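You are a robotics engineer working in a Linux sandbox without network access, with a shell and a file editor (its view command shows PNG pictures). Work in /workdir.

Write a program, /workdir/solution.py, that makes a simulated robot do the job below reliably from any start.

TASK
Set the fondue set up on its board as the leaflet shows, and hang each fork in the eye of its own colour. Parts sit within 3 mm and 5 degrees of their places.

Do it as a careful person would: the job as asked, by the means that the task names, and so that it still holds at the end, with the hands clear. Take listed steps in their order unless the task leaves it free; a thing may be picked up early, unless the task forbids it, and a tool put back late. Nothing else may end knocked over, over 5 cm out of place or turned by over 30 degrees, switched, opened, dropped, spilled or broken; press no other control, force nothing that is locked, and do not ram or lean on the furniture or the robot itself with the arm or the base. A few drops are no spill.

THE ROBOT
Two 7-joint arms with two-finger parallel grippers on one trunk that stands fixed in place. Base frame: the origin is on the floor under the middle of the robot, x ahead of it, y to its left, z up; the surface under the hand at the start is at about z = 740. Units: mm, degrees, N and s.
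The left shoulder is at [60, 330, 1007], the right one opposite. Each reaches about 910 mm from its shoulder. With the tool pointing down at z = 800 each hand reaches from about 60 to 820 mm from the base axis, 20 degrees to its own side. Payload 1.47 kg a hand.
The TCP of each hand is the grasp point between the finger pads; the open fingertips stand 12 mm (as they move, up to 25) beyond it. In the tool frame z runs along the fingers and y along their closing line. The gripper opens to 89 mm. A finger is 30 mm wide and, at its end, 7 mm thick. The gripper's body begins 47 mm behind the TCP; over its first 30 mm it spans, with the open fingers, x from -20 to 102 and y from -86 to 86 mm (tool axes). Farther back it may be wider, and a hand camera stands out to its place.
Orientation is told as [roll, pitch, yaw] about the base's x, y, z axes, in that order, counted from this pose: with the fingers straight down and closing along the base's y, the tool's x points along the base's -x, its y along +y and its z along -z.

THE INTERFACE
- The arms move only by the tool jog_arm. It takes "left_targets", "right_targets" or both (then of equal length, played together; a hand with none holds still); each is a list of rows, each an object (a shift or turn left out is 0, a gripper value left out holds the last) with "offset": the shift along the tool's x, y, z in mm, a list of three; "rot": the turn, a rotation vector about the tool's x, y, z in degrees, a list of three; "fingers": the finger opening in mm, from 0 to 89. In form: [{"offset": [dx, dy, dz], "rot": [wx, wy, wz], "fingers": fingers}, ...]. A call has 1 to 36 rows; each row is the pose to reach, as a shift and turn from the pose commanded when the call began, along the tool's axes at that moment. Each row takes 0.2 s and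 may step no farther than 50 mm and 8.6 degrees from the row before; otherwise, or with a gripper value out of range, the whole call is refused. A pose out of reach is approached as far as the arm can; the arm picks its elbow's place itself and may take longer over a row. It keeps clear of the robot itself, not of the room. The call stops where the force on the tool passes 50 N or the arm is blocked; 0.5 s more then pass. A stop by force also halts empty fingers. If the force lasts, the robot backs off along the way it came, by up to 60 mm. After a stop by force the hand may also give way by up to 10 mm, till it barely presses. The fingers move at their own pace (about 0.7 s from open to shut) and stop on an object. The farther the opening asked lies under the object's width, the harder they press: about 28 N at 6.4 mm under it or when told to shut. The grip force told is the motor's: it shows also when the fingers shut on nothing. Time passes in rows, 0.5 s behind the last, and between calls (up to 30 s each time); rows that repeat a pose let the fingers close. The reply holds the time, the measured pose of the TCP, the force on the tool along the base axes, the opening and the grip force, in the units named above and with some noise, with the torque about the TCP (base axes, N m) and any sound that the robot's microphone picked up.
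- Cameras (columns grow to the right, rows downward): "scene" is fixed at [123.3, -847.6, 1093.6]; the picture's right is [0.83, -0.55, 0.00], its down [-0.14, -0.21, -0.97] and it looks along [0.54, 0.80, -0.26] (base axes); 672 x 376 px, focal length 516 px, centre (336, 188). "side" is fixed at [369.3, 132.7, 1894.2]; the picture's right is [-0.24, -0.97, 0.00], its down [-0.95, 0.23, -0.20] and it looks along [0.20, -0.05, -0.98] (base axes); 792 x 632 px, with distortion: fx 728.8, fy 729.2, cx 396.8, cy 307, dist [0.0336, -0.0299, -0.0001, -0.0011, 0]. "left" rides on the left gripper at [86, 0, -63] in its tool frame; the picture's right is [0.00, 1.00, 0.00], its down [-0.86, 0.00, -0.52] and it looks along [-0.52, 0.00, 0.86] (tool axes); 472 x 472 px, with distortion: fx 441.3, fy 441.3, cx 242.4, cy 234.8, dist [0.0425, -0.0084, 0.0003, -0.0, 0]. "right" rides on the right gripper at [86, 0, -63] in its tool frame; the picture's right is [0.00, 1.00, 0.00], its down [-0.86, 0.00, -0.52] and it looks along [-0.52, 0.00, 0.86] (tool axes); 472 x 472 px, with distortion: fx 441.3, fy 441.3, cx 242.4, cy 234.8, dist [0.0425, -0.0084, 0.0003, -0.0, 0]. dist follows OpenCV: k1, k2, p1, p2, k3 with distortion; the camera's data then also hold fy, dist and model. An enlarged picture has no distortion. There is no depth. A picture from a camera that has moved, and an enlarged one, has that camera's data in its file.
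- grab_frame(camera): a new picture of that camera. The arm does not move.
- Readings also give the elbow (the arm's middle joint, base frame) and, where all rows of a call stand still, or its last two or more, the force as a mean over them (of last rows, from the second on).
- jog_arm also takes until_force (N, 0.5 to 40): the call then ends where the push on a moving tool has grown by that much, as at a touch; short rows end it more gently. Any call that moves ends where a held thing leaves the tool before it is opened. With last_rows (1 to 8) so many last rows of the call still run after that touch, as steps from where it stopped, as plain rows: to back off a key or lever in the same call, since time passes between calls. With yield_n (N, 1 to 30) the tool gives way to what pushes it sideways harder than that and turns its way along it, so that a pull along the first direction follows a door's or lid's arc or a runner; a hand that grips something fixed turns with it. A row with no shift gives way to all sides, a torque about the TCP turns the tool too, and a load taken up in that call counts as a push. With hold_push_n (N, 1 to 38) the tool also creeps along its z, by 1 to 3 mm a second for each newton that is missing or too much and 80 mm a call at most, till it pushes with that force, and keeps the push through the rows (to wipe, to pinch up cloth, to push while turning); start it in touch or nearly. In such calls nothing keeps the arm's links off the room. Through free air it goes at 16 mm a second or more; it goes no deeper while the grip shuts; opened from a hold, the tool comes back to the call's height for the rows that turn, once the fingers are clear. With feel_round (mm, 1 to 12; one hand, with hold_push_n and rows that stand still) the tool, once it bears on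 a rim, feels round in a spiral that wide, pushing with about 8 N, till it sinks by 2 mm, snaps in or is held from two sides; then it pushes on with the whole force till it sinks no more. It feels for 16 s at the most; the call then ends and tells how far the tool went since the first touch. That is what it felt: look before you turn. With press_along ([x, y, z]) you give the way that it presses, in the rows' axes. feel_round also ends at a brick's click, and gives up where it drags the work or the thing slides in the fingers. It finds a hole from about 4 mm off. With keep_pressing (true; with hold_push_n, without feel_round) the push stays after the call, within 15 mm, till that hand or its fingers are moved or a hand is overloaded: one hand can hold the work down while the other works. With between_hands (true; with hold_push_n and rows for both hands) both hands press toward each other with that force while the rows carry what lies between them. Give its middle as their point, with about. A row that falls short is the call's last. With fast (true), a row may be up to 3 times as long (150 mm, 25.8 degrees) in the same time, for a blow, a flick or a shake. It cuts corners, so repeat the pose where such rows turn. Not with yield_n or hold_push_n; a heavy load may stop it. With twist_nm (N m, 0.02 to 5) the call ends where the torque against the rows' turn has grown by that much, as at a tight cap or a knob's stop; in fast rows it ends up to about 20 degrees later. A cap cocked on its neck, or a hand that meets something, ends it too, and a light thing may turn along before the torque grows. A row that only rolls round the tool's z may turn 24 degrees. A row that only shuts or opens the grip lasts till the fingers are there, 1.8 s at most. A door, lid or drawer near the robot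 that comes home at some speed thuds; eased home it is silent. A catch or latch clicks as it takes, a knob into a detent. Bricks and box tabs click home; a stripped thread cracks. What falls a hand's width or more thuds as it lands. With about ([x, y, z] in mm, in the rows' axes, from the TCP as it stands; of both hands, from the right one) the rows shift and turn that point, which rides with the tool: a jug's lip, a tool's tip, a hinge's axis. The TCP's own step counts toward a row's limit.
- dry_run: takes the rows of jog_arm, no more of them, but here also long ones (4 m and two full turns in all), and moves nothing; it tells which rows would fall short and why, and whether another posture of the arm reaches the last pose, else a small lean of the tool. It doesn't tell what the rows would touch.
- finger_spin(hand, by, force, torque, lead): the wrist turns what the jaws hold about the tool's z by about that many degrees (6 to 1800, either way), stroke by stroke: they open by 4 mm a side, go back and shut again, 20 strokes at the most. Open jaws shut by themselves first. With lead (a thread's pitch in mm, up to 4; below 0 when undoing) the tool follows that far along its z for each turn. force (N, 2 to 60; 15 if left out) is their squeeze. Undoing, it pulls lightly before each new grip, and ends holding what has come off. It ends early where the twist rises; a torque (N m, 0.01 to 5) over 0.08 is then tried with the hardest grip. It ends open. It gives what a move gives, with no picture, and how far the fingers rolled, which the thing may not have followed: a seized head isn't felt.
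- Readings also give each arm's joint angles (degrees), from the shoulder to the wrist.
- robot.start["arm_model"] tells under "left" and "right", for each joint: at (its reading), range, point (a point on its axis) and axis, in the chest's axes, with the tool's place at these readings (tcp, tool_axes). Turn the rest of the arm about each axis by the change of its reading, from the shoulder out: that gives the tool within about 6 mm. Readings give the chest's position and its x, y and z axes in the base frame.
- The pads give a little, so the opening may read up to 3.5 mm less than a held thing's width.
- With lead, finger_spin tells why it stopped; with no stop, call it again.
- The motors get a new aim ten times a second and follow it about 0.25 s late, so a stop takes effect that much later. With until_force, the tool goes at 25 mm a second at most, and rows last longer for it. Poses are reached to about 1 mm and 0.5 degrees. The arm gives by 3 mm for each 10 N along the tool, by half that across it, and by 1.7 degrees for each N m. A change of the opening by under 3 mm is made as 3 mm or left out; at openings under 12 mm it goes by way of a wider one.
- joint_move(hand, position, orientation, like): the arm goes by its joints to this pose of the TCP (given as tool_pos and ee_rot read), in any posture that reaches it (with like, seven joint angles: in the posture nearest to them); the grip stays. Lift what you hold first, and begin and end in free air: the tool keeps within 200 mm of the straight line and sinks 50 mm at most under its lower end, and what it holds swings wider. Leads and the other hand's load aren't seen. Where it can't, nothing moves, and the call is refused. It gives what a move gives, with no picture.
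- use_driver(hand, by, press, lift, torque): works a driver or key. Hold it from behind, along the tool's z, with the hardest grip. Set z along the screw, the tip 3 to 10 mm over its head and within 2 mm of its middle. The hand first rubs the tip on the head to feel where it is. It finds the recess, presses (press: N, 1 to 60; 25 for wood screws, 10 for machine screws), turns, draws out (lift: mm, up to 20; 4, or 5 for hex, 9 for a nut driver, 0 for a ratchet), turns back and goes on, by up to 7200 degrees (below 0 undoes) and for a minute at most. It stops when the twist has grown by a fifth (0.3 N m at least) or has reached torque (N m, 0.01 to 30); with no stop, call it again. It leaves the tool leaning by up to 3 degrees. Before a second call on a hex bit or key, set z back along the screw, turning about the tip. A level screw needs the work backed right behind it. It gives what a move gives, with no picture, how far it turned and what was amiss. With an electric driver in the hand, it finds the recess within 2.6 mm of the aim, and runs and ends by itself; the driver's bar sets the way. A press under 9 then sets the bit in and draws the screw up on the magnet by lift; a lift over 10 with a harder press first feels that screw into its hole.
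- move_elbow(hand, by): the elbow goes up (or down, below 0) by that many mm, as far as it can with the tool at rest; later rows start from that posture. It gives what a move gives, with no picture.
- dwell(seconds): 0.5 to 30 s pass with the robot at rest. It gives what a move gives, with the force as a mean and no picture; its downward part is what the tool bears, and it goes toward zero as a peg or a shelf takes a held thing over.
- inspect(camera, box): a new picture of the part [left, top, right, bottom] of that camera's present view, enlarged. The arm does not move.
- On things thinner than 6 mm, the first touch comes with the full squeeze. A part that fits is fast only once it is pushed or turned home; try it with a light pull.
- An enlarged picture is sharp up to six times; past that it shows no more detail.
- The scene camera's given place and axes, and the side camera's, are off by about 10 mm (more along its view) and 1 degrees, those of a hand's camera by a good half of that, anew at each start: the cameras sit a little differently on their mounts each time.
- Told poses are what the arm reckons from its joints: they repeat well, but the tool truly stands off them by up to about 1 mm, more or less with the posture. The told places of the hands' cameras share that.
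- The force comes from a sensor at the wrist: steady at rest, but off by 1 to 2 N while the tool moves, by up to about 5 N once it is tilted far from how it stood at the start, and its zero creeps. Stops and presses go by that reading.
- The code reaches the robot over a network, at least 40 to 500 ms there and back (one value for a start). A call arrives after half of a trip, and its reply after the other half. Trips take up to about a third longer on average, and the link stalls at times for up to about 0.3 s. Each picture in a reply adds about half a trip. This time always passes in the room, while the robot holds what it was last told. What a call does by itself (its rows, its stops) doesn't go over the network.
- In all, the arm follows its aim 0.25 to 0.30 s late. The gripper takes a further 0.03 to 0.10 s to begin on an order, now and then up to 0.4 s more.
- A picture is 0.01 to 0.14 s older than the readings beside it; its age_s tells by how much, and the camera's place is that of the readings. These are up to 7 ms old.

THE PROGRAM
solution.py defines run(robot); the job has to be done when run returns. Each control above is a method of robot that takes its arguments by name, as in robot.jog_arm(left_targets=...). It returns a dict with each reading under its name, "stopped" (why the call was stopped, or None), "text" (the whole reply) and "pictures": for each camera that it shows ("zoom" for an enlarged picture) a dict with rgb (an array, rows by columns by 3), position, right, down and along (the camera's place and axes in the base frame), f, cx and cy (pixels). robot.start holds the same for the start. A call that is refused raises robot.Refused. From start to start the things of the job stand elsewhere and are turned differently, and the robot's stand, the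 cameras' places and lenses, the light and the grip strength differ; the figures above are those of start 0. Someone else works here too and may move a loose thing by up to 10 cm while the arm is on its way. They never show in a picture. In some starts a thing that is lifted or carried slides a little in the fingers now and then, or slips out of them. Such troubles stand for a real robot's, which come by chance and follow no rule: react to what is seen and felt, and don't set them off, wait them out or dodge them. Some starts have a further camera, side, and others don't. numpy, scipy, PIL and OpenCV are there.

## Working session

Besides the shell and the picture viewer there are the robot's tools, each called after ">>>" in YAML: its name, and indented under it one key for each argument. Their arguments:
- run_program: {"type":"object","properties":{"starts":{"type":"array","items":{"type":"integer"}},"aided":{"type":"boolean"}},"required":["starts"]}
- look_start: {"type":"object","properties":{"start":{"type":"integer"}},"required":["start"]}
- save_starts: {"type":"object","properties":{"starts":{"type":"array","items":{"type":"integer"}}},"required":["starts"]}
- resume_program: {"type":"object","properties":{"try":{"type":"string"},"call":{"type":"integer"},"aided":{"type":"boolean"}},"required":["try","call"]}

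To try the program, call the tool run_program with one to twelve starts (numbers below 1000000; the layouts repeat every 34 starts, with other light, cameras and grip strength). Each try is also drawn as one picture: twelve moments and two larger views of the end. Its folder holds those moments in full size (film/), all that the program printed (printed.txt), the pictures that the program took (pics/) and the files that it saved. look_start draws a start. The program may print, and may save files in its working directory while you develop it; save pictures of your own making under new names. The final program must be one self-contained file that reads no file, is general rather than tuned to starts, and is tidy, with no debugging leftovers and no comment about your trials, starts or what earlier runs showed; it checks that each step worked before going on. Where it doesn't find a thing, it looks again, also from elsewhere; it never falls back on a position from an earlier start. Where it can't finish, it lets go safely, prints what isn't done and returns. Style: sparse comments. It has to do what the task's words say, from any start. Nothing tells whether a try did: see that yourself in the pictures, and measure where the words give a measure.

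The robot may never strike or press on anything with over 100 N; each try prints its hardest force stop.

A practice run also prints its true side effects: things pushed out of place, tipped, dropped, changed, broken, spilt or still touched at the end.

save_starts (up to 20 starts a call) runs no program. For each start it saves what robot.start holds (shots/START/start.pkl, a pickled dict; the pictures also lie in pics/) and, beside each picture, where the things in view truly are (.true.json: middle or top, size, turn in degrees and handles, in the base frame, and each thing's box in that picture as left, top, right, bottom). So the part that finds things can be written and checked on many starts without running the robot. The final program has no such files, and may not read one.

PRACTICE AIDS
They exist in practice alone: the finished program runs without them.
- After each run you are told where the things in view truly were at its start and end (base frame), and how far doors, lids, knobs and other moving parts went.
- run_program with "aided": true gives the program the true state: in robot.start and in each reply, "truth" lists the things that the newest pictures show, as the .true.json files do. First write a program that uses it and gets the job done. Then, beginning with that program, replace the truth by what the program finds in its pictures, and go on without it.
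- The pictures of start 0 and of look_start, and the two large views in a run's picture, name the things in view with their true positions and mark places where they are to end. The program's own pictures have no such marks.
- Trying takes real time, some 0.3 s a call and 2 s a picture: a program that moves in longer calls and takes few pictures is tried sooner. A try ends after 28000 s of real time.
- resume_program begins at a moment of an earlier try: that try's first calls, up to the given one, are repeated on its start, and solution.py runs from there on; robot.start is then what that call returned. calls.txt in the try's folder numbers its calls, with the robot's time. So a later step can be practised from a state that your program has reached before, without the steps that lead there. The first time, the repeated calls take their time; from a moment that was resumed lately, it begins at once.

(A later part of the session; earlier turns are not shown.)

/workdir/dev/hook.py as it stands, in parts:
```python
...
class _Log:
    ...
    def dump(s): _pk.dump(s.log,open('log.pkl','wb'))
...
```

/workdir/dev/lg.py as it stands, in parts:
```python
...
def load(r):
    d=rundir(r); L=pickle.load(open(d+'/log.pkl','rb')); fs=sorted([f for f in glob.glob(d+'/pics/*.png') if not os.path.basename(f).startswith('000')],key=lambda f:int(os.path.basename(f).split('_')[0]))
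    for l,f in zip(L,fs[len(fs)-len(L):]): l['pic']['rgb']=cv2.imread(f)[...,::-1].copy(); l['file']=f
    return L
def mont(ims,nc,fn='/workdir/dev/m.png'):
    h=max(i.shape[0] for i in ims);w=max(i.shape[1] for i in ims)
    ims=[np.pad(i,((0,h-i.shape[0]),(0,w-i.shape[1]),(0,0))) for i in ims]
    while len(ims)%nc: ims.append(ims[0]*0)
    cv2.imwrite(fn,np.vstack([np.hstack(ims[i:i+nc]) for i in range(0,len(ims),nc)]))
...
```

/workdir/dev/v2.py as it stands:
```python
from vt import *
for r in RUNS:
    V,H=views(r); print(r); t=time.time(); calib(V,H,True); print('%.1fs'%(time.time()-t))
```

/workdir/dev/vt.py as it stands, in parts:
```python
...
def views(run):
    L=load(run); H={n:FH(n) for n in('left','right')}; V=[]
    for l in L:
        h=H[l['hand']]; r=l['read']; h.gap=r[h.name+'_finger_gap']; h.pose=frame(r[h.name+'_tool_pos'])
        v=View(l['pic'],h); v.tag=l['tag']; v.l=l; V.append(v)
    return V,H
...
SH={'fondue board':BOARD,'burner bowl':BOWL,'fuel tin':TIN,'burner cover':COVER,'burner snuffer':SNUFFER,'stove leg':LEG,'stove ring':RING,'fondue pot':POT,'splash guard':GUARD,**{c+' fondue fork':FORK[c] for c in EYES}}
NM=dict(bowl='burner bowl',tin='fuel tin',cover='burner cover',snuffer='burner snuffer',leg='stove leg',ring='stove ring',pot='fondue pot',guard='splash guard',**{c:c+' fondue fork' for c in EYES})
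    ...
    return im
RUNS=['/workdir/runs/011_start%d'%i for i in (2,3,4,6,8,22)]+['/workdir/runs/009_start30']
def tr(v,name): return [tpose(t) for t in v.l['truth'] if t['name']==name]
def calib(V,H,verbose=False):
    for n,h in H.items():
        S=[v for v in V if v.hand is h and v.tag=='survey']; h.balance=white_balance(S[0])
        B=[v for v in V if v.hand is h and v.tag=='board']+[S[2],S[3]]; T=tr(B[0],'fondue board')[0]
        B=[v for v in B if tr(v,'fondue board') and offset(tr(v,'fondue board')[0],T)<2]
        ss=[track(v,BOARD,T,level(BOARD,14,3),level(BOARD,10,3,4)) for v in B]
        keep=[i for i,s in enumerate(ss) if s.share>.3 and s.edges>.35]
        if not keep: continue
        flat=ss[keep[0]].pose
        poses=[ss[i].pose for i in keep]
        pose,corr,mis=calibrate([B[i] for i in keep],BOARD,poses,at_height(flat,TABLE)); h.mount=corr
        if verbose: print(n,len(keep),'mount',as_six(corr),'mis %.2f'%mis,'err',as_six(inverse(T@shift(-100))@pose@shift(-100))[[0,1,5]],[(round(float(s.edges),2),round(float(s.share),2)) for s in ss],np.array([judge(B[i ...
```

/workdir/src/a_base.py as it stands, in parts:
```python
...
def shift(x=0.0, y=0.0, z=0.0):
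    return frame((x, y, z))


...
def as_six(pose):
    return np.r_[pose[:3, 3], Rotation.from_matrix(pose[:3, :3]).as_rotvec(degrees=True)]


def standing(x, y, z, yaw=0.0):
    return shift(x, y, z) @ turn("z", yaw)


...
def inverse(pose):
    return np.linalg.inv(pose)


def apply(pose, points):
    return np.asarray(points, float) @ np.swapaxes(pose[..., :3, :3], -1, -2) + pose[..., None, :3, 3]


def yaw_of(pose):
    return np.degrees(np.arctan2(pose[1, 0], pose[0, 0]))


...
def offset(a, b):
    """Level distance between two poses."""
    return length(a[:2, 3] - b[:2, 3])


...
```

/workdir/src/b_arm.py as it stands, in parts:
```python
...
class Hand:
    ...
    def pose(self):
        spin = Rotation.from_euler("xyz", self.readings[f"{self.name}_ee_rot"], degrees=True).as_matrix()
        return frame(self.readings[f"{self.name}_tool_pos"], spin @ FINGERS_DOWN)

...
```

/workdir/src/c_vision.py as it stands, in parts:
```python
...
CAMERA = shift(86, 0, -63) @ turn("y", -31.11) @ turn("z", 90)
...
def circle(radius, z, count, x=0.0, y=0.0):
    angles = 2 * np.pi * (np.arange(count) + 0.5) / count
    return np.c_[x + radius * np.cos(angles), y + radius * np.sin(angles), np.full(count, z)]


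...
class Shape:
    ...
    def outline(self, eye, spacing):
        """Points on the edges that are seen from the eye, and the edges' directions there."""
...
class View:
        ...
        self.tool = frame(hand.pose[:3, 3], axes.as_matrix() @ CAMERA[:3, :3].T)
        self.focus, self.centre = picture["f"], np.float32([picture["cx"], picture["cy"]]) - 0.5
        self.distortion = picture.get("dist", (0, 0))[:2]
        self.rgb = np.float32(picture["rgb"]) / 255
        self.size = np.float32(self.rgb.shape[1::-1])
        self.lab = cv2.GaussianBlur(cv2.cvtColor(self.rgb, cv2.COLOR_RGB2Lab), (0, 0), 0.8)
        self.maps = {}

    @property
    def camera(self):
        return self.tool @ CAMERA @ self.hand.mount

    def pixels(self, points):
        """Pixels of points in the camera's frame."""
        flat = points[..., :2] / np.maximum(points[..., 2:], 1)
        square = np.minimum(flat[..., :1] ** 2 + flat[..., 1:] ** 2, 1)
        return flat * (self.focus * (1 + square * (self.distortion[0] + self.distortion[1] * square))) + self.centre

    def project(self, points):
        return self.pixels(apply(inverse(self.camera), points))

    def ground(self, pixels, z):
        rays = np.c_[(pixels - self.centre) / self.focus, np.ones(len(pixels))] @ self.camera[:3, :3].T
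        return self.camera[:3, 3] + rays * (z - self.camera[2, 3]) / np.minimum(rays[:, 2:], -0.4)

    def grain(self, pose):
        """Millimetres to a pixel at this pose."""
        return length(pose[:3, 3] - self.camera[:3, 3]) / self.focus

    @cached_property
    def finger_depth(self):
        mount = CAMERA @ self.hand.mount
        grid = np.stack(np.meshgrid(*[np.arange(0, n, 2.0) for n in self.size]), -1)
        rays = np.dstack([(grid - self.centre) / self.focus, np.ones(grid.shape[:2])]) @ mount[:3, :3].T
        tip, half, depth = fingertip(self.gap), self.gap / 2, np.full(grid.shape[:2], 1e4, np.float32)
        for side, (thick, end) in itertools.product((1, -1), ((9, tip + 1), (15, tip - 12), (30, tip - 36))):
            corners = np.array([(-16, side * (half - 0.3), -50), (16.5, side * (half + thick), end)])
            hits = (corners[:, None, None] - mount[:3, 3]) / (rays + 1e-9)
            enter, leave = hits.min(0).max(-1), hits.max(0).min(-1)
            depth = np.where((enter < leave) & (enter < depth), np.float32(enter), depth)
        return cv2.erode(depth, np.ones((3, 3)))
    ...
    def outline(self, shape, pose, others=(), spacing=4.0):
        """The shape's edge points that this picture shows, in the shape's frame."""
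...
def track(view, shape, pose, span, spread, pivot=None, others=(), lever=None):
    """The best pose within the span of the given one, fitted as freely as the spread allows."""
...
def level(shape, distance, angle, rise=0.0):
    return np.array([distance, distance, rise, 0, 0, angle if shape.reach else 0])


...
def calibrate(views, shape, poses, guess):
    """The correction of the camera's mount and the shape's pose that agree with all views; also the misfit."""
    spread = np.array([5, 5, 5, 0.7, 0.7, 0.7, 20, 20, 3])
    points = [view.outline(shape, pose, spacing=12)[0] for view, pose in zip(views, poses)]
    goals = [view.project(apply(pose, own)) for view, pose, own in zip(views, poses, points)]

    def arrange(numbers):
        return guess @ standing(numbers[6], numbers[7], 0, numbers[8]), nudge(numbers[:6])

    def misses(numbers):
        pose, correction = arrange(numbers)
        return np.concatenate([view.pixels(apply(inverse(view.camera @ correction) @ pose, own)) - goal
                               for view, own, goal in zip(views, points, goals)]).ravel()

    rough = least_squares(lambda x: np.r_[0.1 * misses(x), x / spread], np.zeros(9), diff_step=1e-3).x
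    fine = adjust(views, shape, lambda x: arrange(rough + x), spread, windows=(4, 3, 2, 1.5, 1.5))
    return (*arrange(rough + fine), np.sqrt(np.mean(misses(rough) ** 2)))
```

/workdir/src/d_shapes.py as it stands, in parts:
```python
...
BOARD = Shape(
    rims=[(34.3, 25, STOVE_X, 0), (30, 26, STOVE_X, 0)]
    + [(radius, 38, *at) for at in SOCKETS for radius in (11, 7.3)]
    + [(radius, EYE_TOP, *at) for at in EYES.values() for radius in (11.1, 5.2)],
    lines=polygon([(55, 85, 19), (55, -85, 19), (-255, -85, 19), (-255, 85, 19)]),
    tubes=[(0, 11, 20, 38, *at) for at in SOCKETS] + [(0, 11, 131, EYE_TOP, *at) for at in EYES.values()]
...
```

View /workdir/dev/m.png

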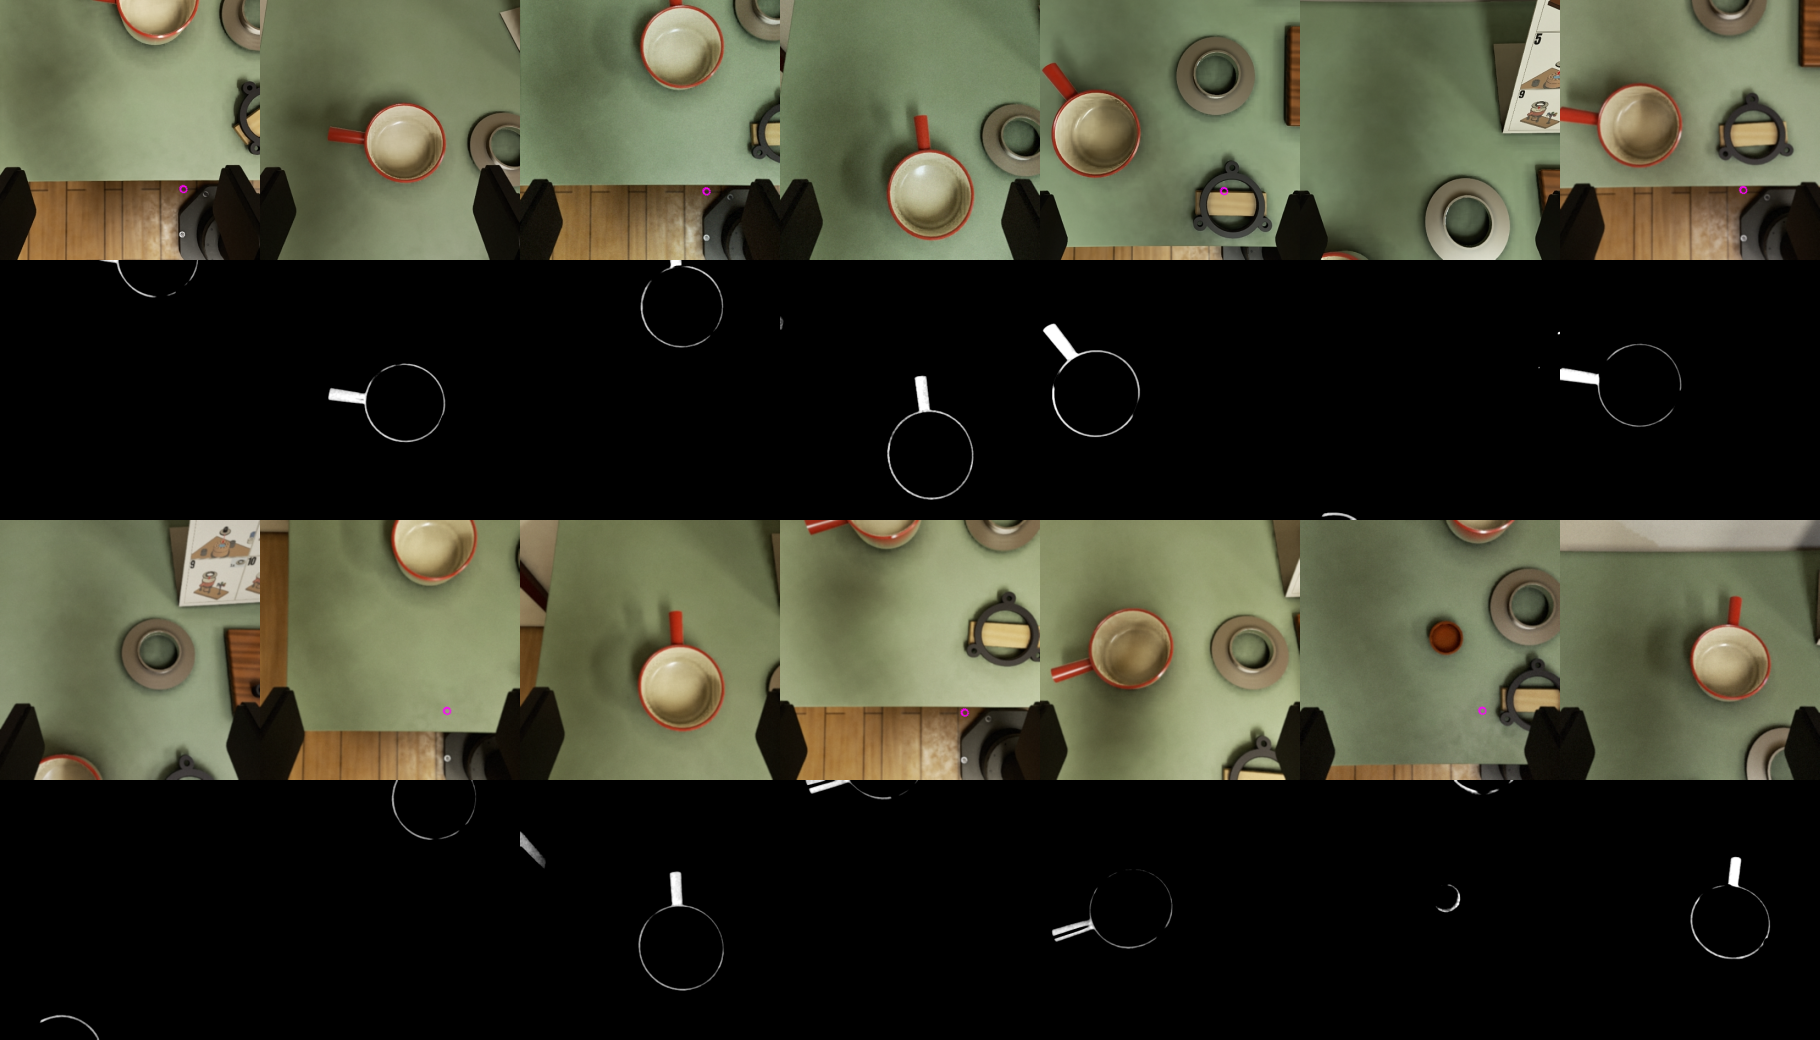

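```bash
cd /workdir && python dev/lg.py runs/011_start6 ":hover bowl,hover tin,hover cover,hover snuffer,hover leg,hover ring,hover pot,hover guard" 5 0.85 0.8 && cp dev/m.png dev/m1.png && python dev/lg.py runs/011_start6 ":after" 6 0.7 0.8
```

```text
84
84
```

View /workdir/dev/m1.png

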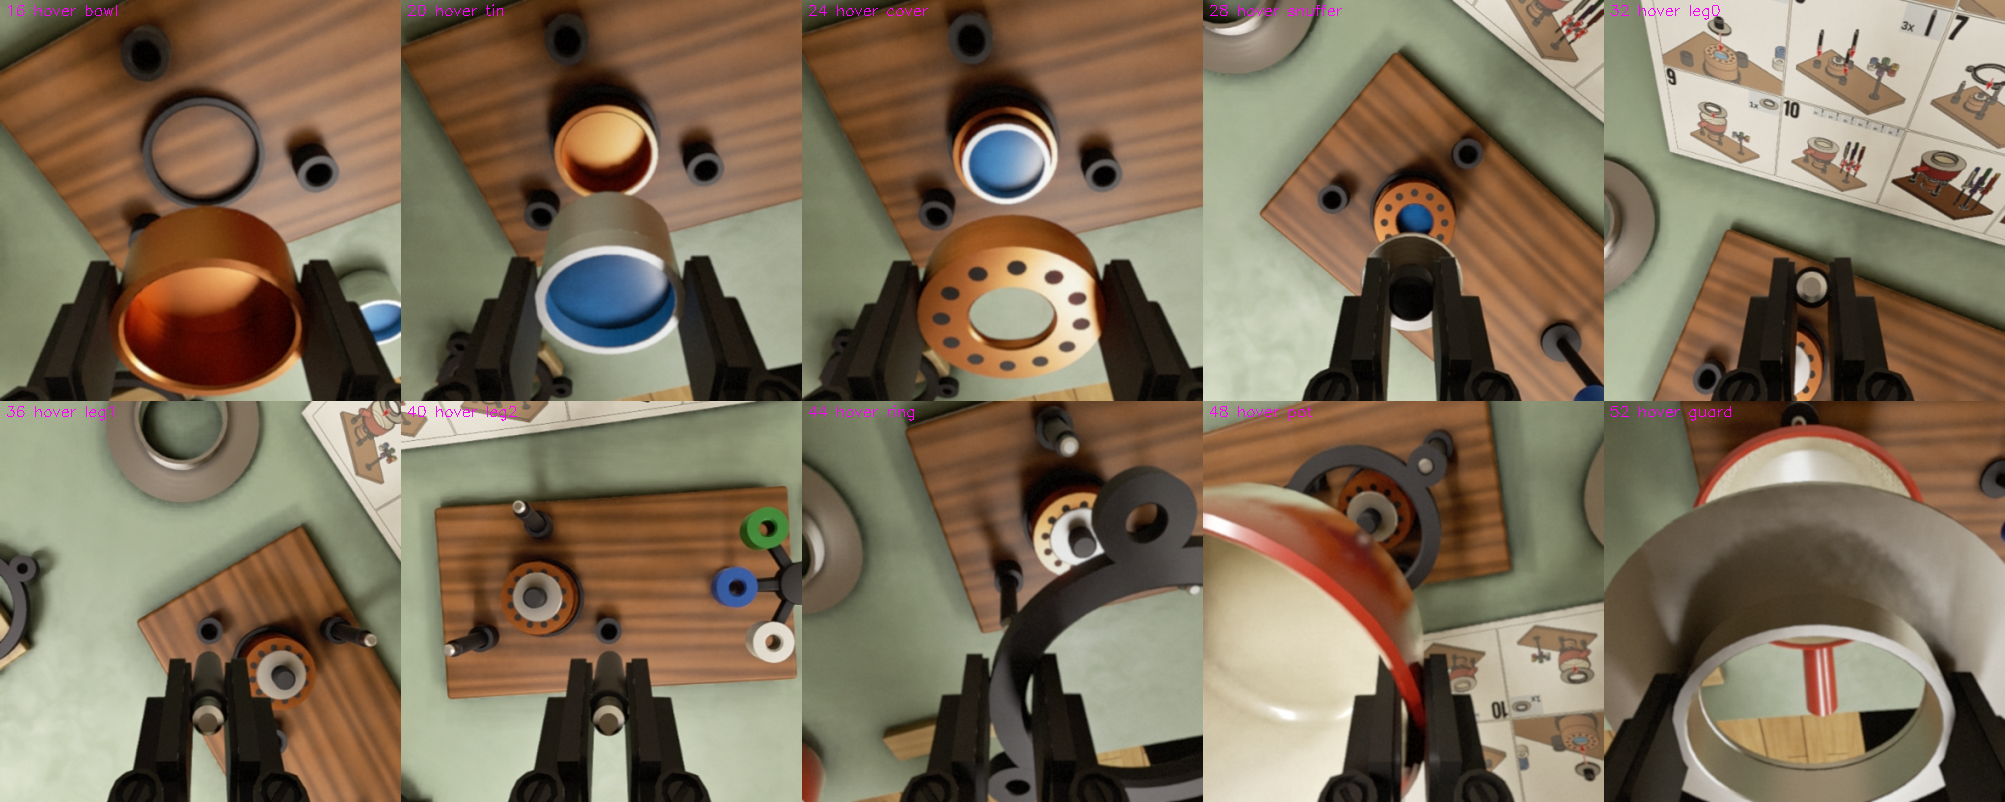

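View /workdir/dev/m.png

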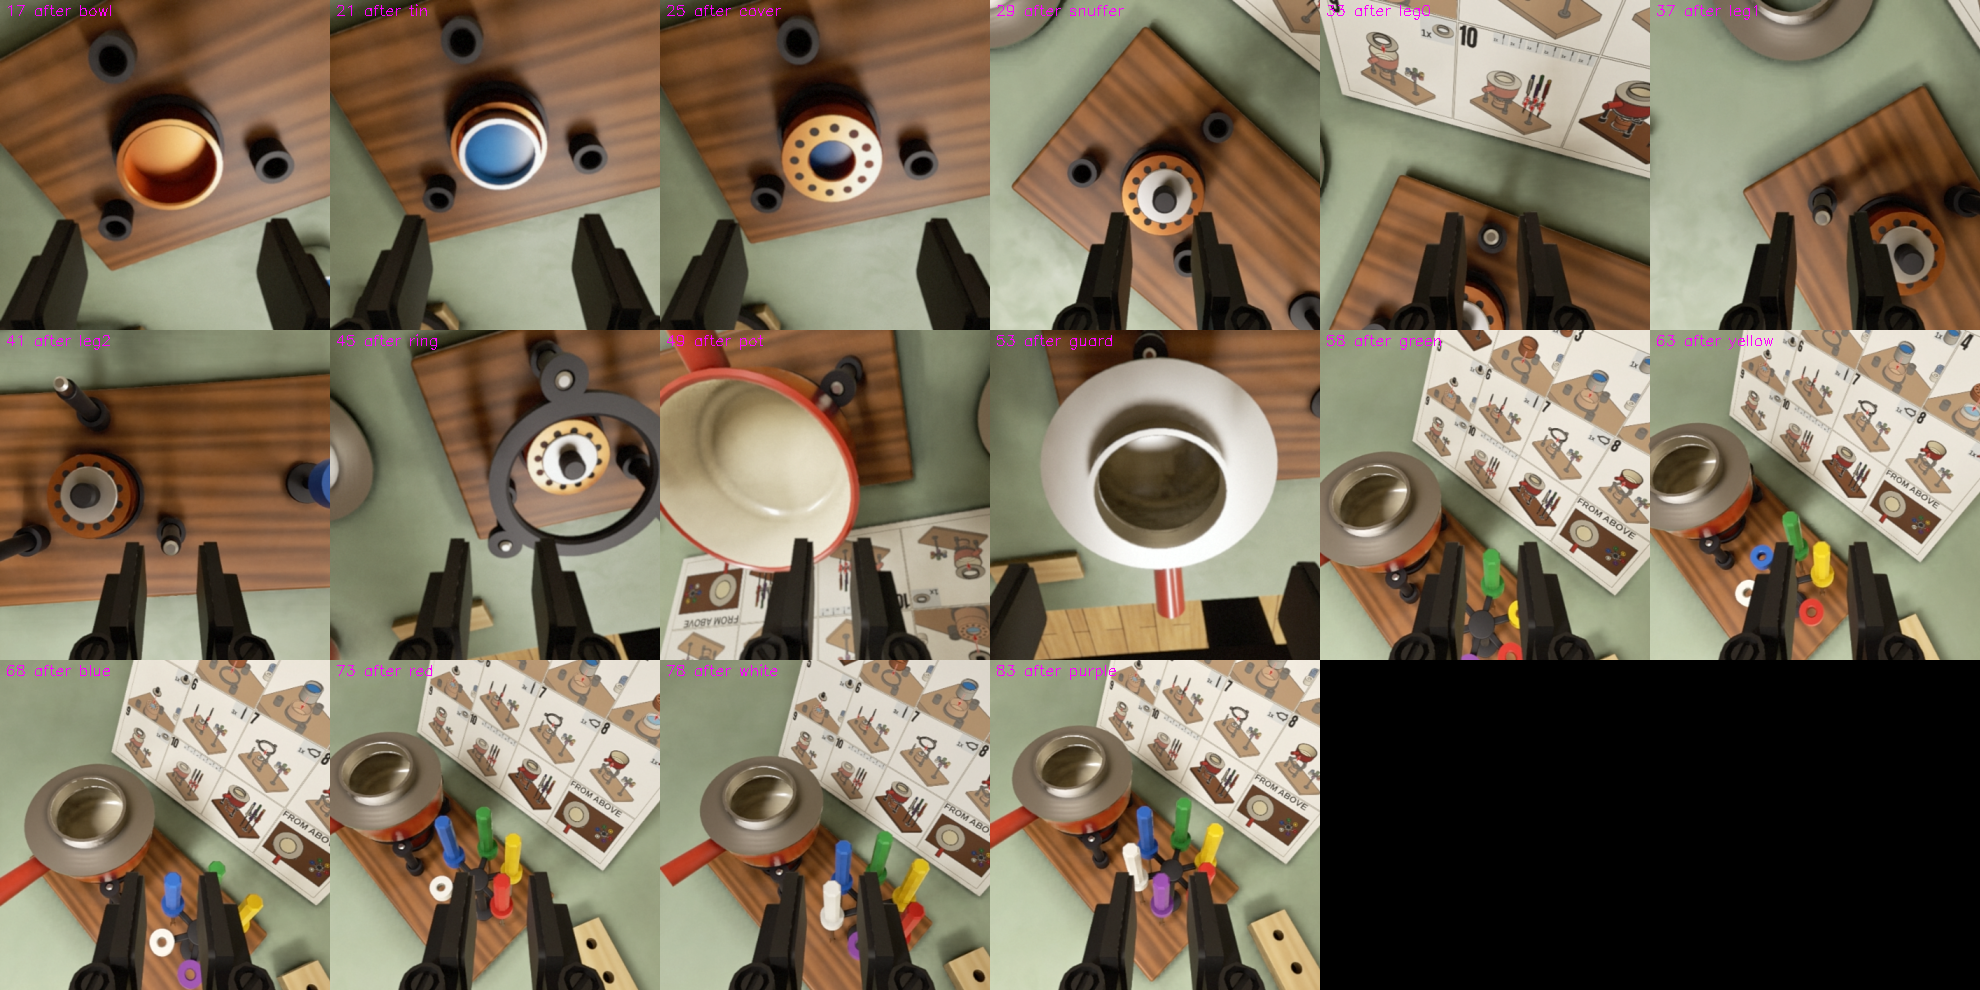

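```bash
cd /workdir && python - <<'EOF'
import sys; sys.path.insert(0,'dev')
from lg import *
ims=[]
for r in (6,8,4):
    L=load('runs/011_start%d'%r)
    for l in L:
        if l['tag'].split()[0] in('sightz','hover') and l['tag'].split()[1] in ('green','white','purple'):
            im=l['pic']['rgb'][...,::-1].copy(); print(im.shape,l['pic']['f'],l['pic']['cx'],l['pic']['cy']) if len(ims)==0 else 0
            im=cv2.resize(im,None,fx=400/im.shape[0],fy=400/im.shape[0],interpolation=cv2.INTER_AREA); cv2.putText(im,l['tag'],(5,15),0,.5,(255,0,255)); ims.append(im)
mont(ims,6)
EOF
```

```text
(472, 472, 3) 1229.9 225.9 -181.5
```

View /workdir/dev/m.png

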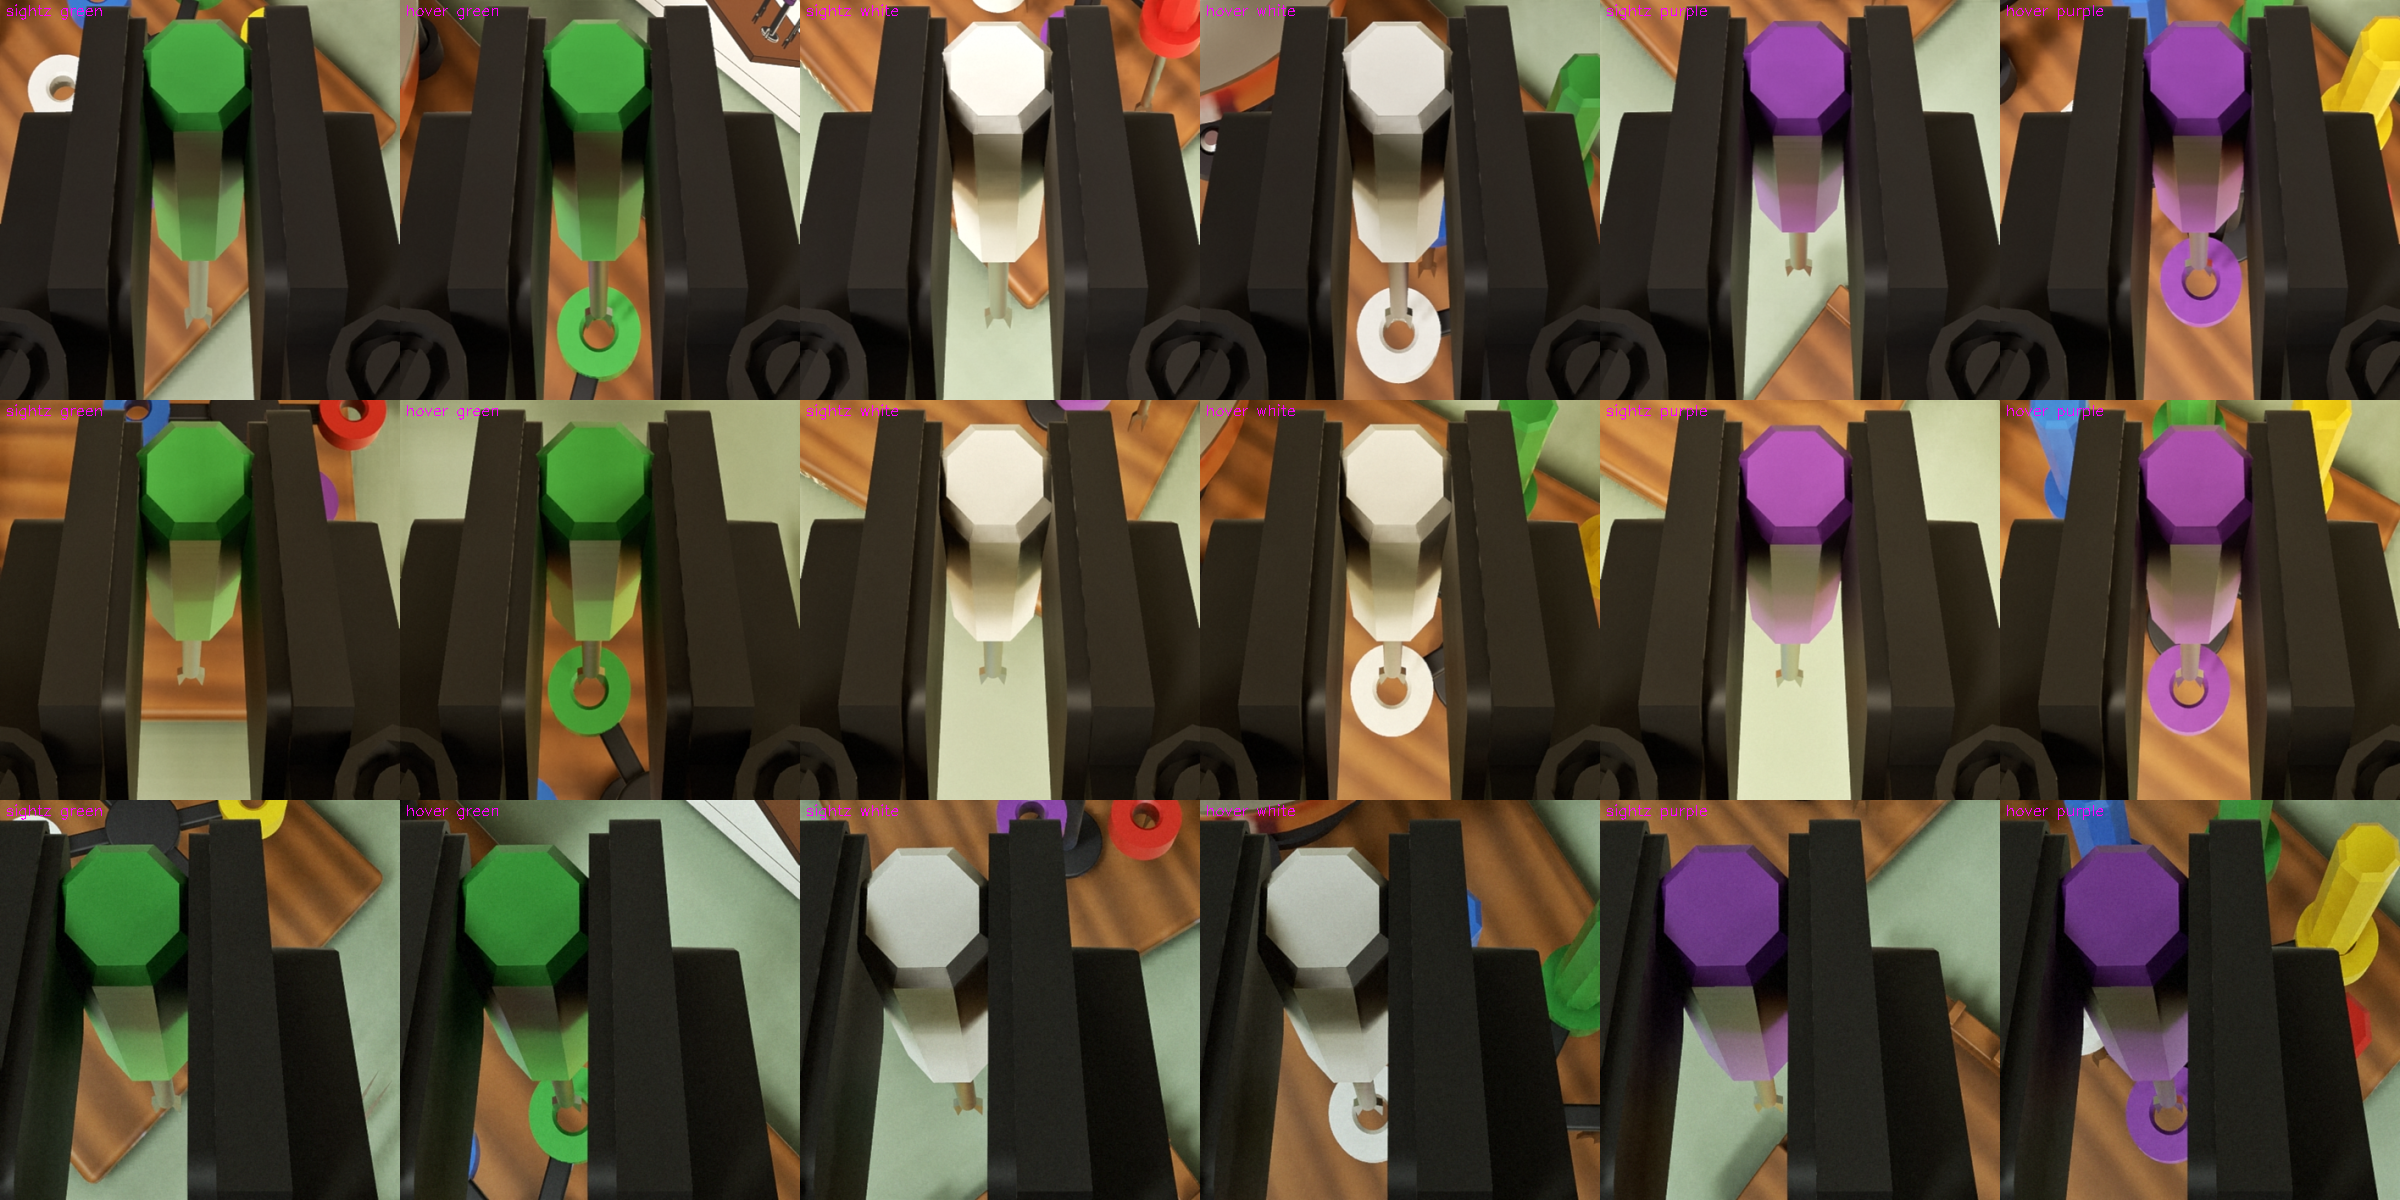

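```bash
cd /workdir && python - <<'EOF'
import re
s=open('src/c_vision.py').read()
s=s.replace('''    @cached_property
    def finger_depth(self):
        mount = CAMERA @ self.hand.mount
''','''    @property
    def finger_depth(self):
        key = self.hand.mount.tobytes()
        if key not in self.maps:
            self.maps[key] = self.cast_fingers(CAMERA @ self.hand.mount)
        return self.maps[key]

    def cast_fingers(self, mount):
''')
s=s.replace("np.array([5, 5, 5, 0.7, 0.7, 0.7, 20, 20, 3])","np.array([8, 8, 8, 0.8, 0.8, 0.8, 20, 20, 3])")
open('src/c_vision.py','w').write(s)
s=open('dev/vt.py').read()
s=s.replace("ss=[track(v,BOARD,T,level(BOARD,14,3),level(BOARD,10,3,4)) for v in B]","ss=[track(v,BOARD,T,level(BOARD,18,3,12),(10,10,10,1,1,3)) for v in B]")
s=s.replace("flat=ss[keep[0]].pose","flat=standing(*ss[keep[0]].pose[:3,3],yaw_of(ss[keep[0]].pose))")
open('dev/vt.py','w').write(s)
EOF
cd dev && OMP_NUM_THREADS=1 python v2.py
```

```text
/workdir/runs/011_start2
left 3 mount [ 5.17  6.39 -9.75 -0.09  0.04  0.05] mis 0.45 err [0.52 1.16 0.5 ] [(0.84, 0.94), (0.69, 0.89), (0.8, 0.49), (0.74, 0.26)] [0.82 0.68 0.84]
right 5 mount [-0.51  1.2  -0.32  0.12  0.39 -0.25] mis 0.33 err [0.5  0.52 0.46] [(0.84, 0.96), (0.83, 0.98), (0.77, 0.95), (0.82, 0.88), (0.73, 0.3)] [0.83 0.82 0.77 0.82 0.72]
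6.2s
/workdir/runs/011_start3
left 4 mount [ 2.44  0.2  -7.84 -0.14 -0.6   0.13] mis 0.38 err [0.05 0.75 0.03] [(0.86, 0.96), (0.72, 0.9), (0.82, 0.45), (0.76, 0.31)] [0.85 0.73 0.83 0.77]
right 4 mount [ 3.89  0.81 -5.16 -0.35  0.53 -0.22] mis 0.29 err [ 0.01 -0.12  0.04] [(0.88, 0.98), (0.85, 0.98), (0.85, 0.82), (0.79, 0.3)] [0.88 0.85 0.84 0.77]
5.3s
/workdir/runs/011_start4
left 6 mount [ 0.64  1.22  7.62  0.42  0.09 -0.06] mis 0.45 err [ 0.77 -1.04  0.06] [(0.81, 0.91), (0.86, 0.93), (0.71, 0.87), (0.85, 0.9), (0.82, 0.52), (0.75, 0.71)] [0.8  0.86 0.65 0.85 0.82 0.75]
right 3 mount [ 6.77 -0.03  8.6   0.36 -0.25 -0.24] mis 0.28 err [0.39 0.27 0.42] [(0.82, 0.93), (0.78, 0.97), (0.75, 0.95), (0.84, 0.08), (0.76, 0.28)] [0.8  0.78 0.75]
7.6s
/workdir/runs/011_start6
left 6 mount [-1.79 -0.11 -7.82  0.12  0.32  0.24] mis 0.63 err [-0.58  1.   -0.  ] [(0.79, 0.95), (0.87, 0.97), (0.7, 0.89), (0.82, 0.94), (0.76, 0.79), (0.74, 0.38)] [0.78 0.87 0.62 0.81 0.76 0.73]
right 3 mount [  0.69  -2.03 -12.24   0.13  -0.51   0.05] mis 0.32 err [-0.28  0.25  0.17] [(0.88, 0.98), (0.82, 0.98), (0.82, 0.39), (0.9, 0.08)] [0.87 0.82 0.82]
7.4s
/workdir/runs/011_start8
left 2 mount [-2.02  8.18 -1.29  0.32 -0.62  0.36] mis 0.54 err [ 0.61  0.49 -0.6 ] [(0.84, 0.91), (0.68, 0.9), (0.75, 0.25), (0.76, 0.26)] [0.82 0.7 ]
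right 6 mount [-1.22 -2.25 -9.1   0.18  0.19 -0.39] mis 0.35 err [-0.04 -0.02  0.1 ] [(0.86, 0.97), (0.85, 0.98), (0.78, 0.98), (0.88, 0.92), (0.86, 0.88), (0.8, 0.86)] [0.85 0.84 0.78 0.87 0.86 0.81]
6.8s
/workdir/runs/011_start22
left 4 mount [ 0.9   4.42  8.35  0.16 -0.01 -0.16] mis 0.33 err [ 0.03  0.23 -0.3 ] [(0.82, 0.97), (0.86, 0.96), (0.8, 0.96), (0.84, 0.86), (0.83, 0.14)] [0.81 0.84 0.8  0.85]
right 2 mount [-2.84  3.91 -8.76  0.5   0.12 -0.17] mis 0.17 err [-1.85  1.28 -0.13] [(0.77, 0.93), (0.85, 0.52), (0.84, 0.14)] [0.77 0.85]
4.9s
/workdir/runs/009_start30
left 6 mount [ 1.37 -0.95 -2.25 -0.02  0.21 -0.04] mis 0.43 err [-0.21  0.15  0.32] [(0.81, 1.0), (0.8, 0.89), (0.79, 0.94), (0.66, 0.83), (0.81, 0.88), (0.81, 0.11), (0.76, 0.54)] [0.82 0.79 0.79 0.66 0.8  0.76]
right 6 mount [-4.59  3.17 -9.12  0.14  0.06 -0.69] mis 0.38 err [-0.34 -0.02  0.31] [(0.83, 1.0), (0.79, 0.95), (0.79, 0.97), (0.67, 0.83), (0.8, 0.87), (0.87, 0.05), (0.77, 0.76)] [0.83 0.77 0.78 0.67 0.8  0.78]
9.8s
```

```bash
cd /workdir/dev && cat >> vt.py <<'EOF'
import functools,pickle,os
@functools.lru_cache(None)
def ready(r):
    V,H=views(r); f='/workdir/dev/cal_%s.pkl'%os.path.basename(r)
    if os.path.exists(f):
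        for n,(m,b) in pickle.load(open(f,'rb')).items(): H[n].mount,H[n].balance=m,b
    else:
        calib(V,H); pickle.dump({n:(h.mount,h.balance) for n,h in H.items()},open(f,'wb'))
    return V
def crop(v,shape,pose,size=400,gamma=.7,others=(),pad=1.15):
    P=v.project(apply(pose,v.outline(shape,pose,others,3)[0])); lo,hi=P.min(0),P.max(0); c=(lo+hi)/2; w=(hi-lo).max()*pad+8; sc=size/w
    M=np.array([[sc,0,size/2-sc*c[0]],[0,sc,size/2-sc*c[1]]]); im=cv2.warpAffine((v.rgb[...,::-1]**gamma*255).astype(np.uint8),M,(size,size),flags=cv2.INTER_CUBIC)
    for u in v.project(apply(pose,v.outline(shape,pose,others,9/sc)[0]))@M[:,:2].T+M[:,2]:
        cv2.circle(im,(int(u[0]*16),int(u[1]*16)),14,(255,0,255) ,-1,cv2.LINE_AA,4)
    return im
def label(im,t): cv2.putText(im,t,(4,14),0,.45,(0,255,255),1,cv2.LINE_AA); return im
EOF
cat > v5.py <<'EOF'
from vt import *
ims=[]
for part in sys.argv[1].split(','):
  sh=SH[NM[part]]
  for r in [RUNS[int(i)] for i in sys.argv[2].split(',')]:
    V=ready(r)
    for kind in ('look','hover','after'):
        vs=[v for v in V if v.tag.startswith(kind+' '+part)]
        if not vs: continue
        v=vs[-1]; ex=v.l['extra']
        if kind=='hover':
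            T=v.tool@ex['held']; s=track(v,sh,T,(3,0,3,0,4,0),(4,.6,4,2.5,4,2),pivot=v.tool@shift(z=18),lever=40)
        else:
            T=ex['part' if kind=='look' else 'seat']; c=tr(v,NM[part])
            if c: T=min(c,key=lambda U:offset(U,T))
            s=track(v,sh,T,level(sh,4,3),level(sh,4,3))
        ims.append(label(crop(v,sh,s.pose,330),'%s e%.2f '%(kind,s.edges)+str(as_six(inverse(T)@s.pose).round(1))))
mont(ims,6)
EOF
OMP_NUM_THREADS=1 python v5.py bowl,tin,cover,snuffer 2,4
```

```text
(no output)
```

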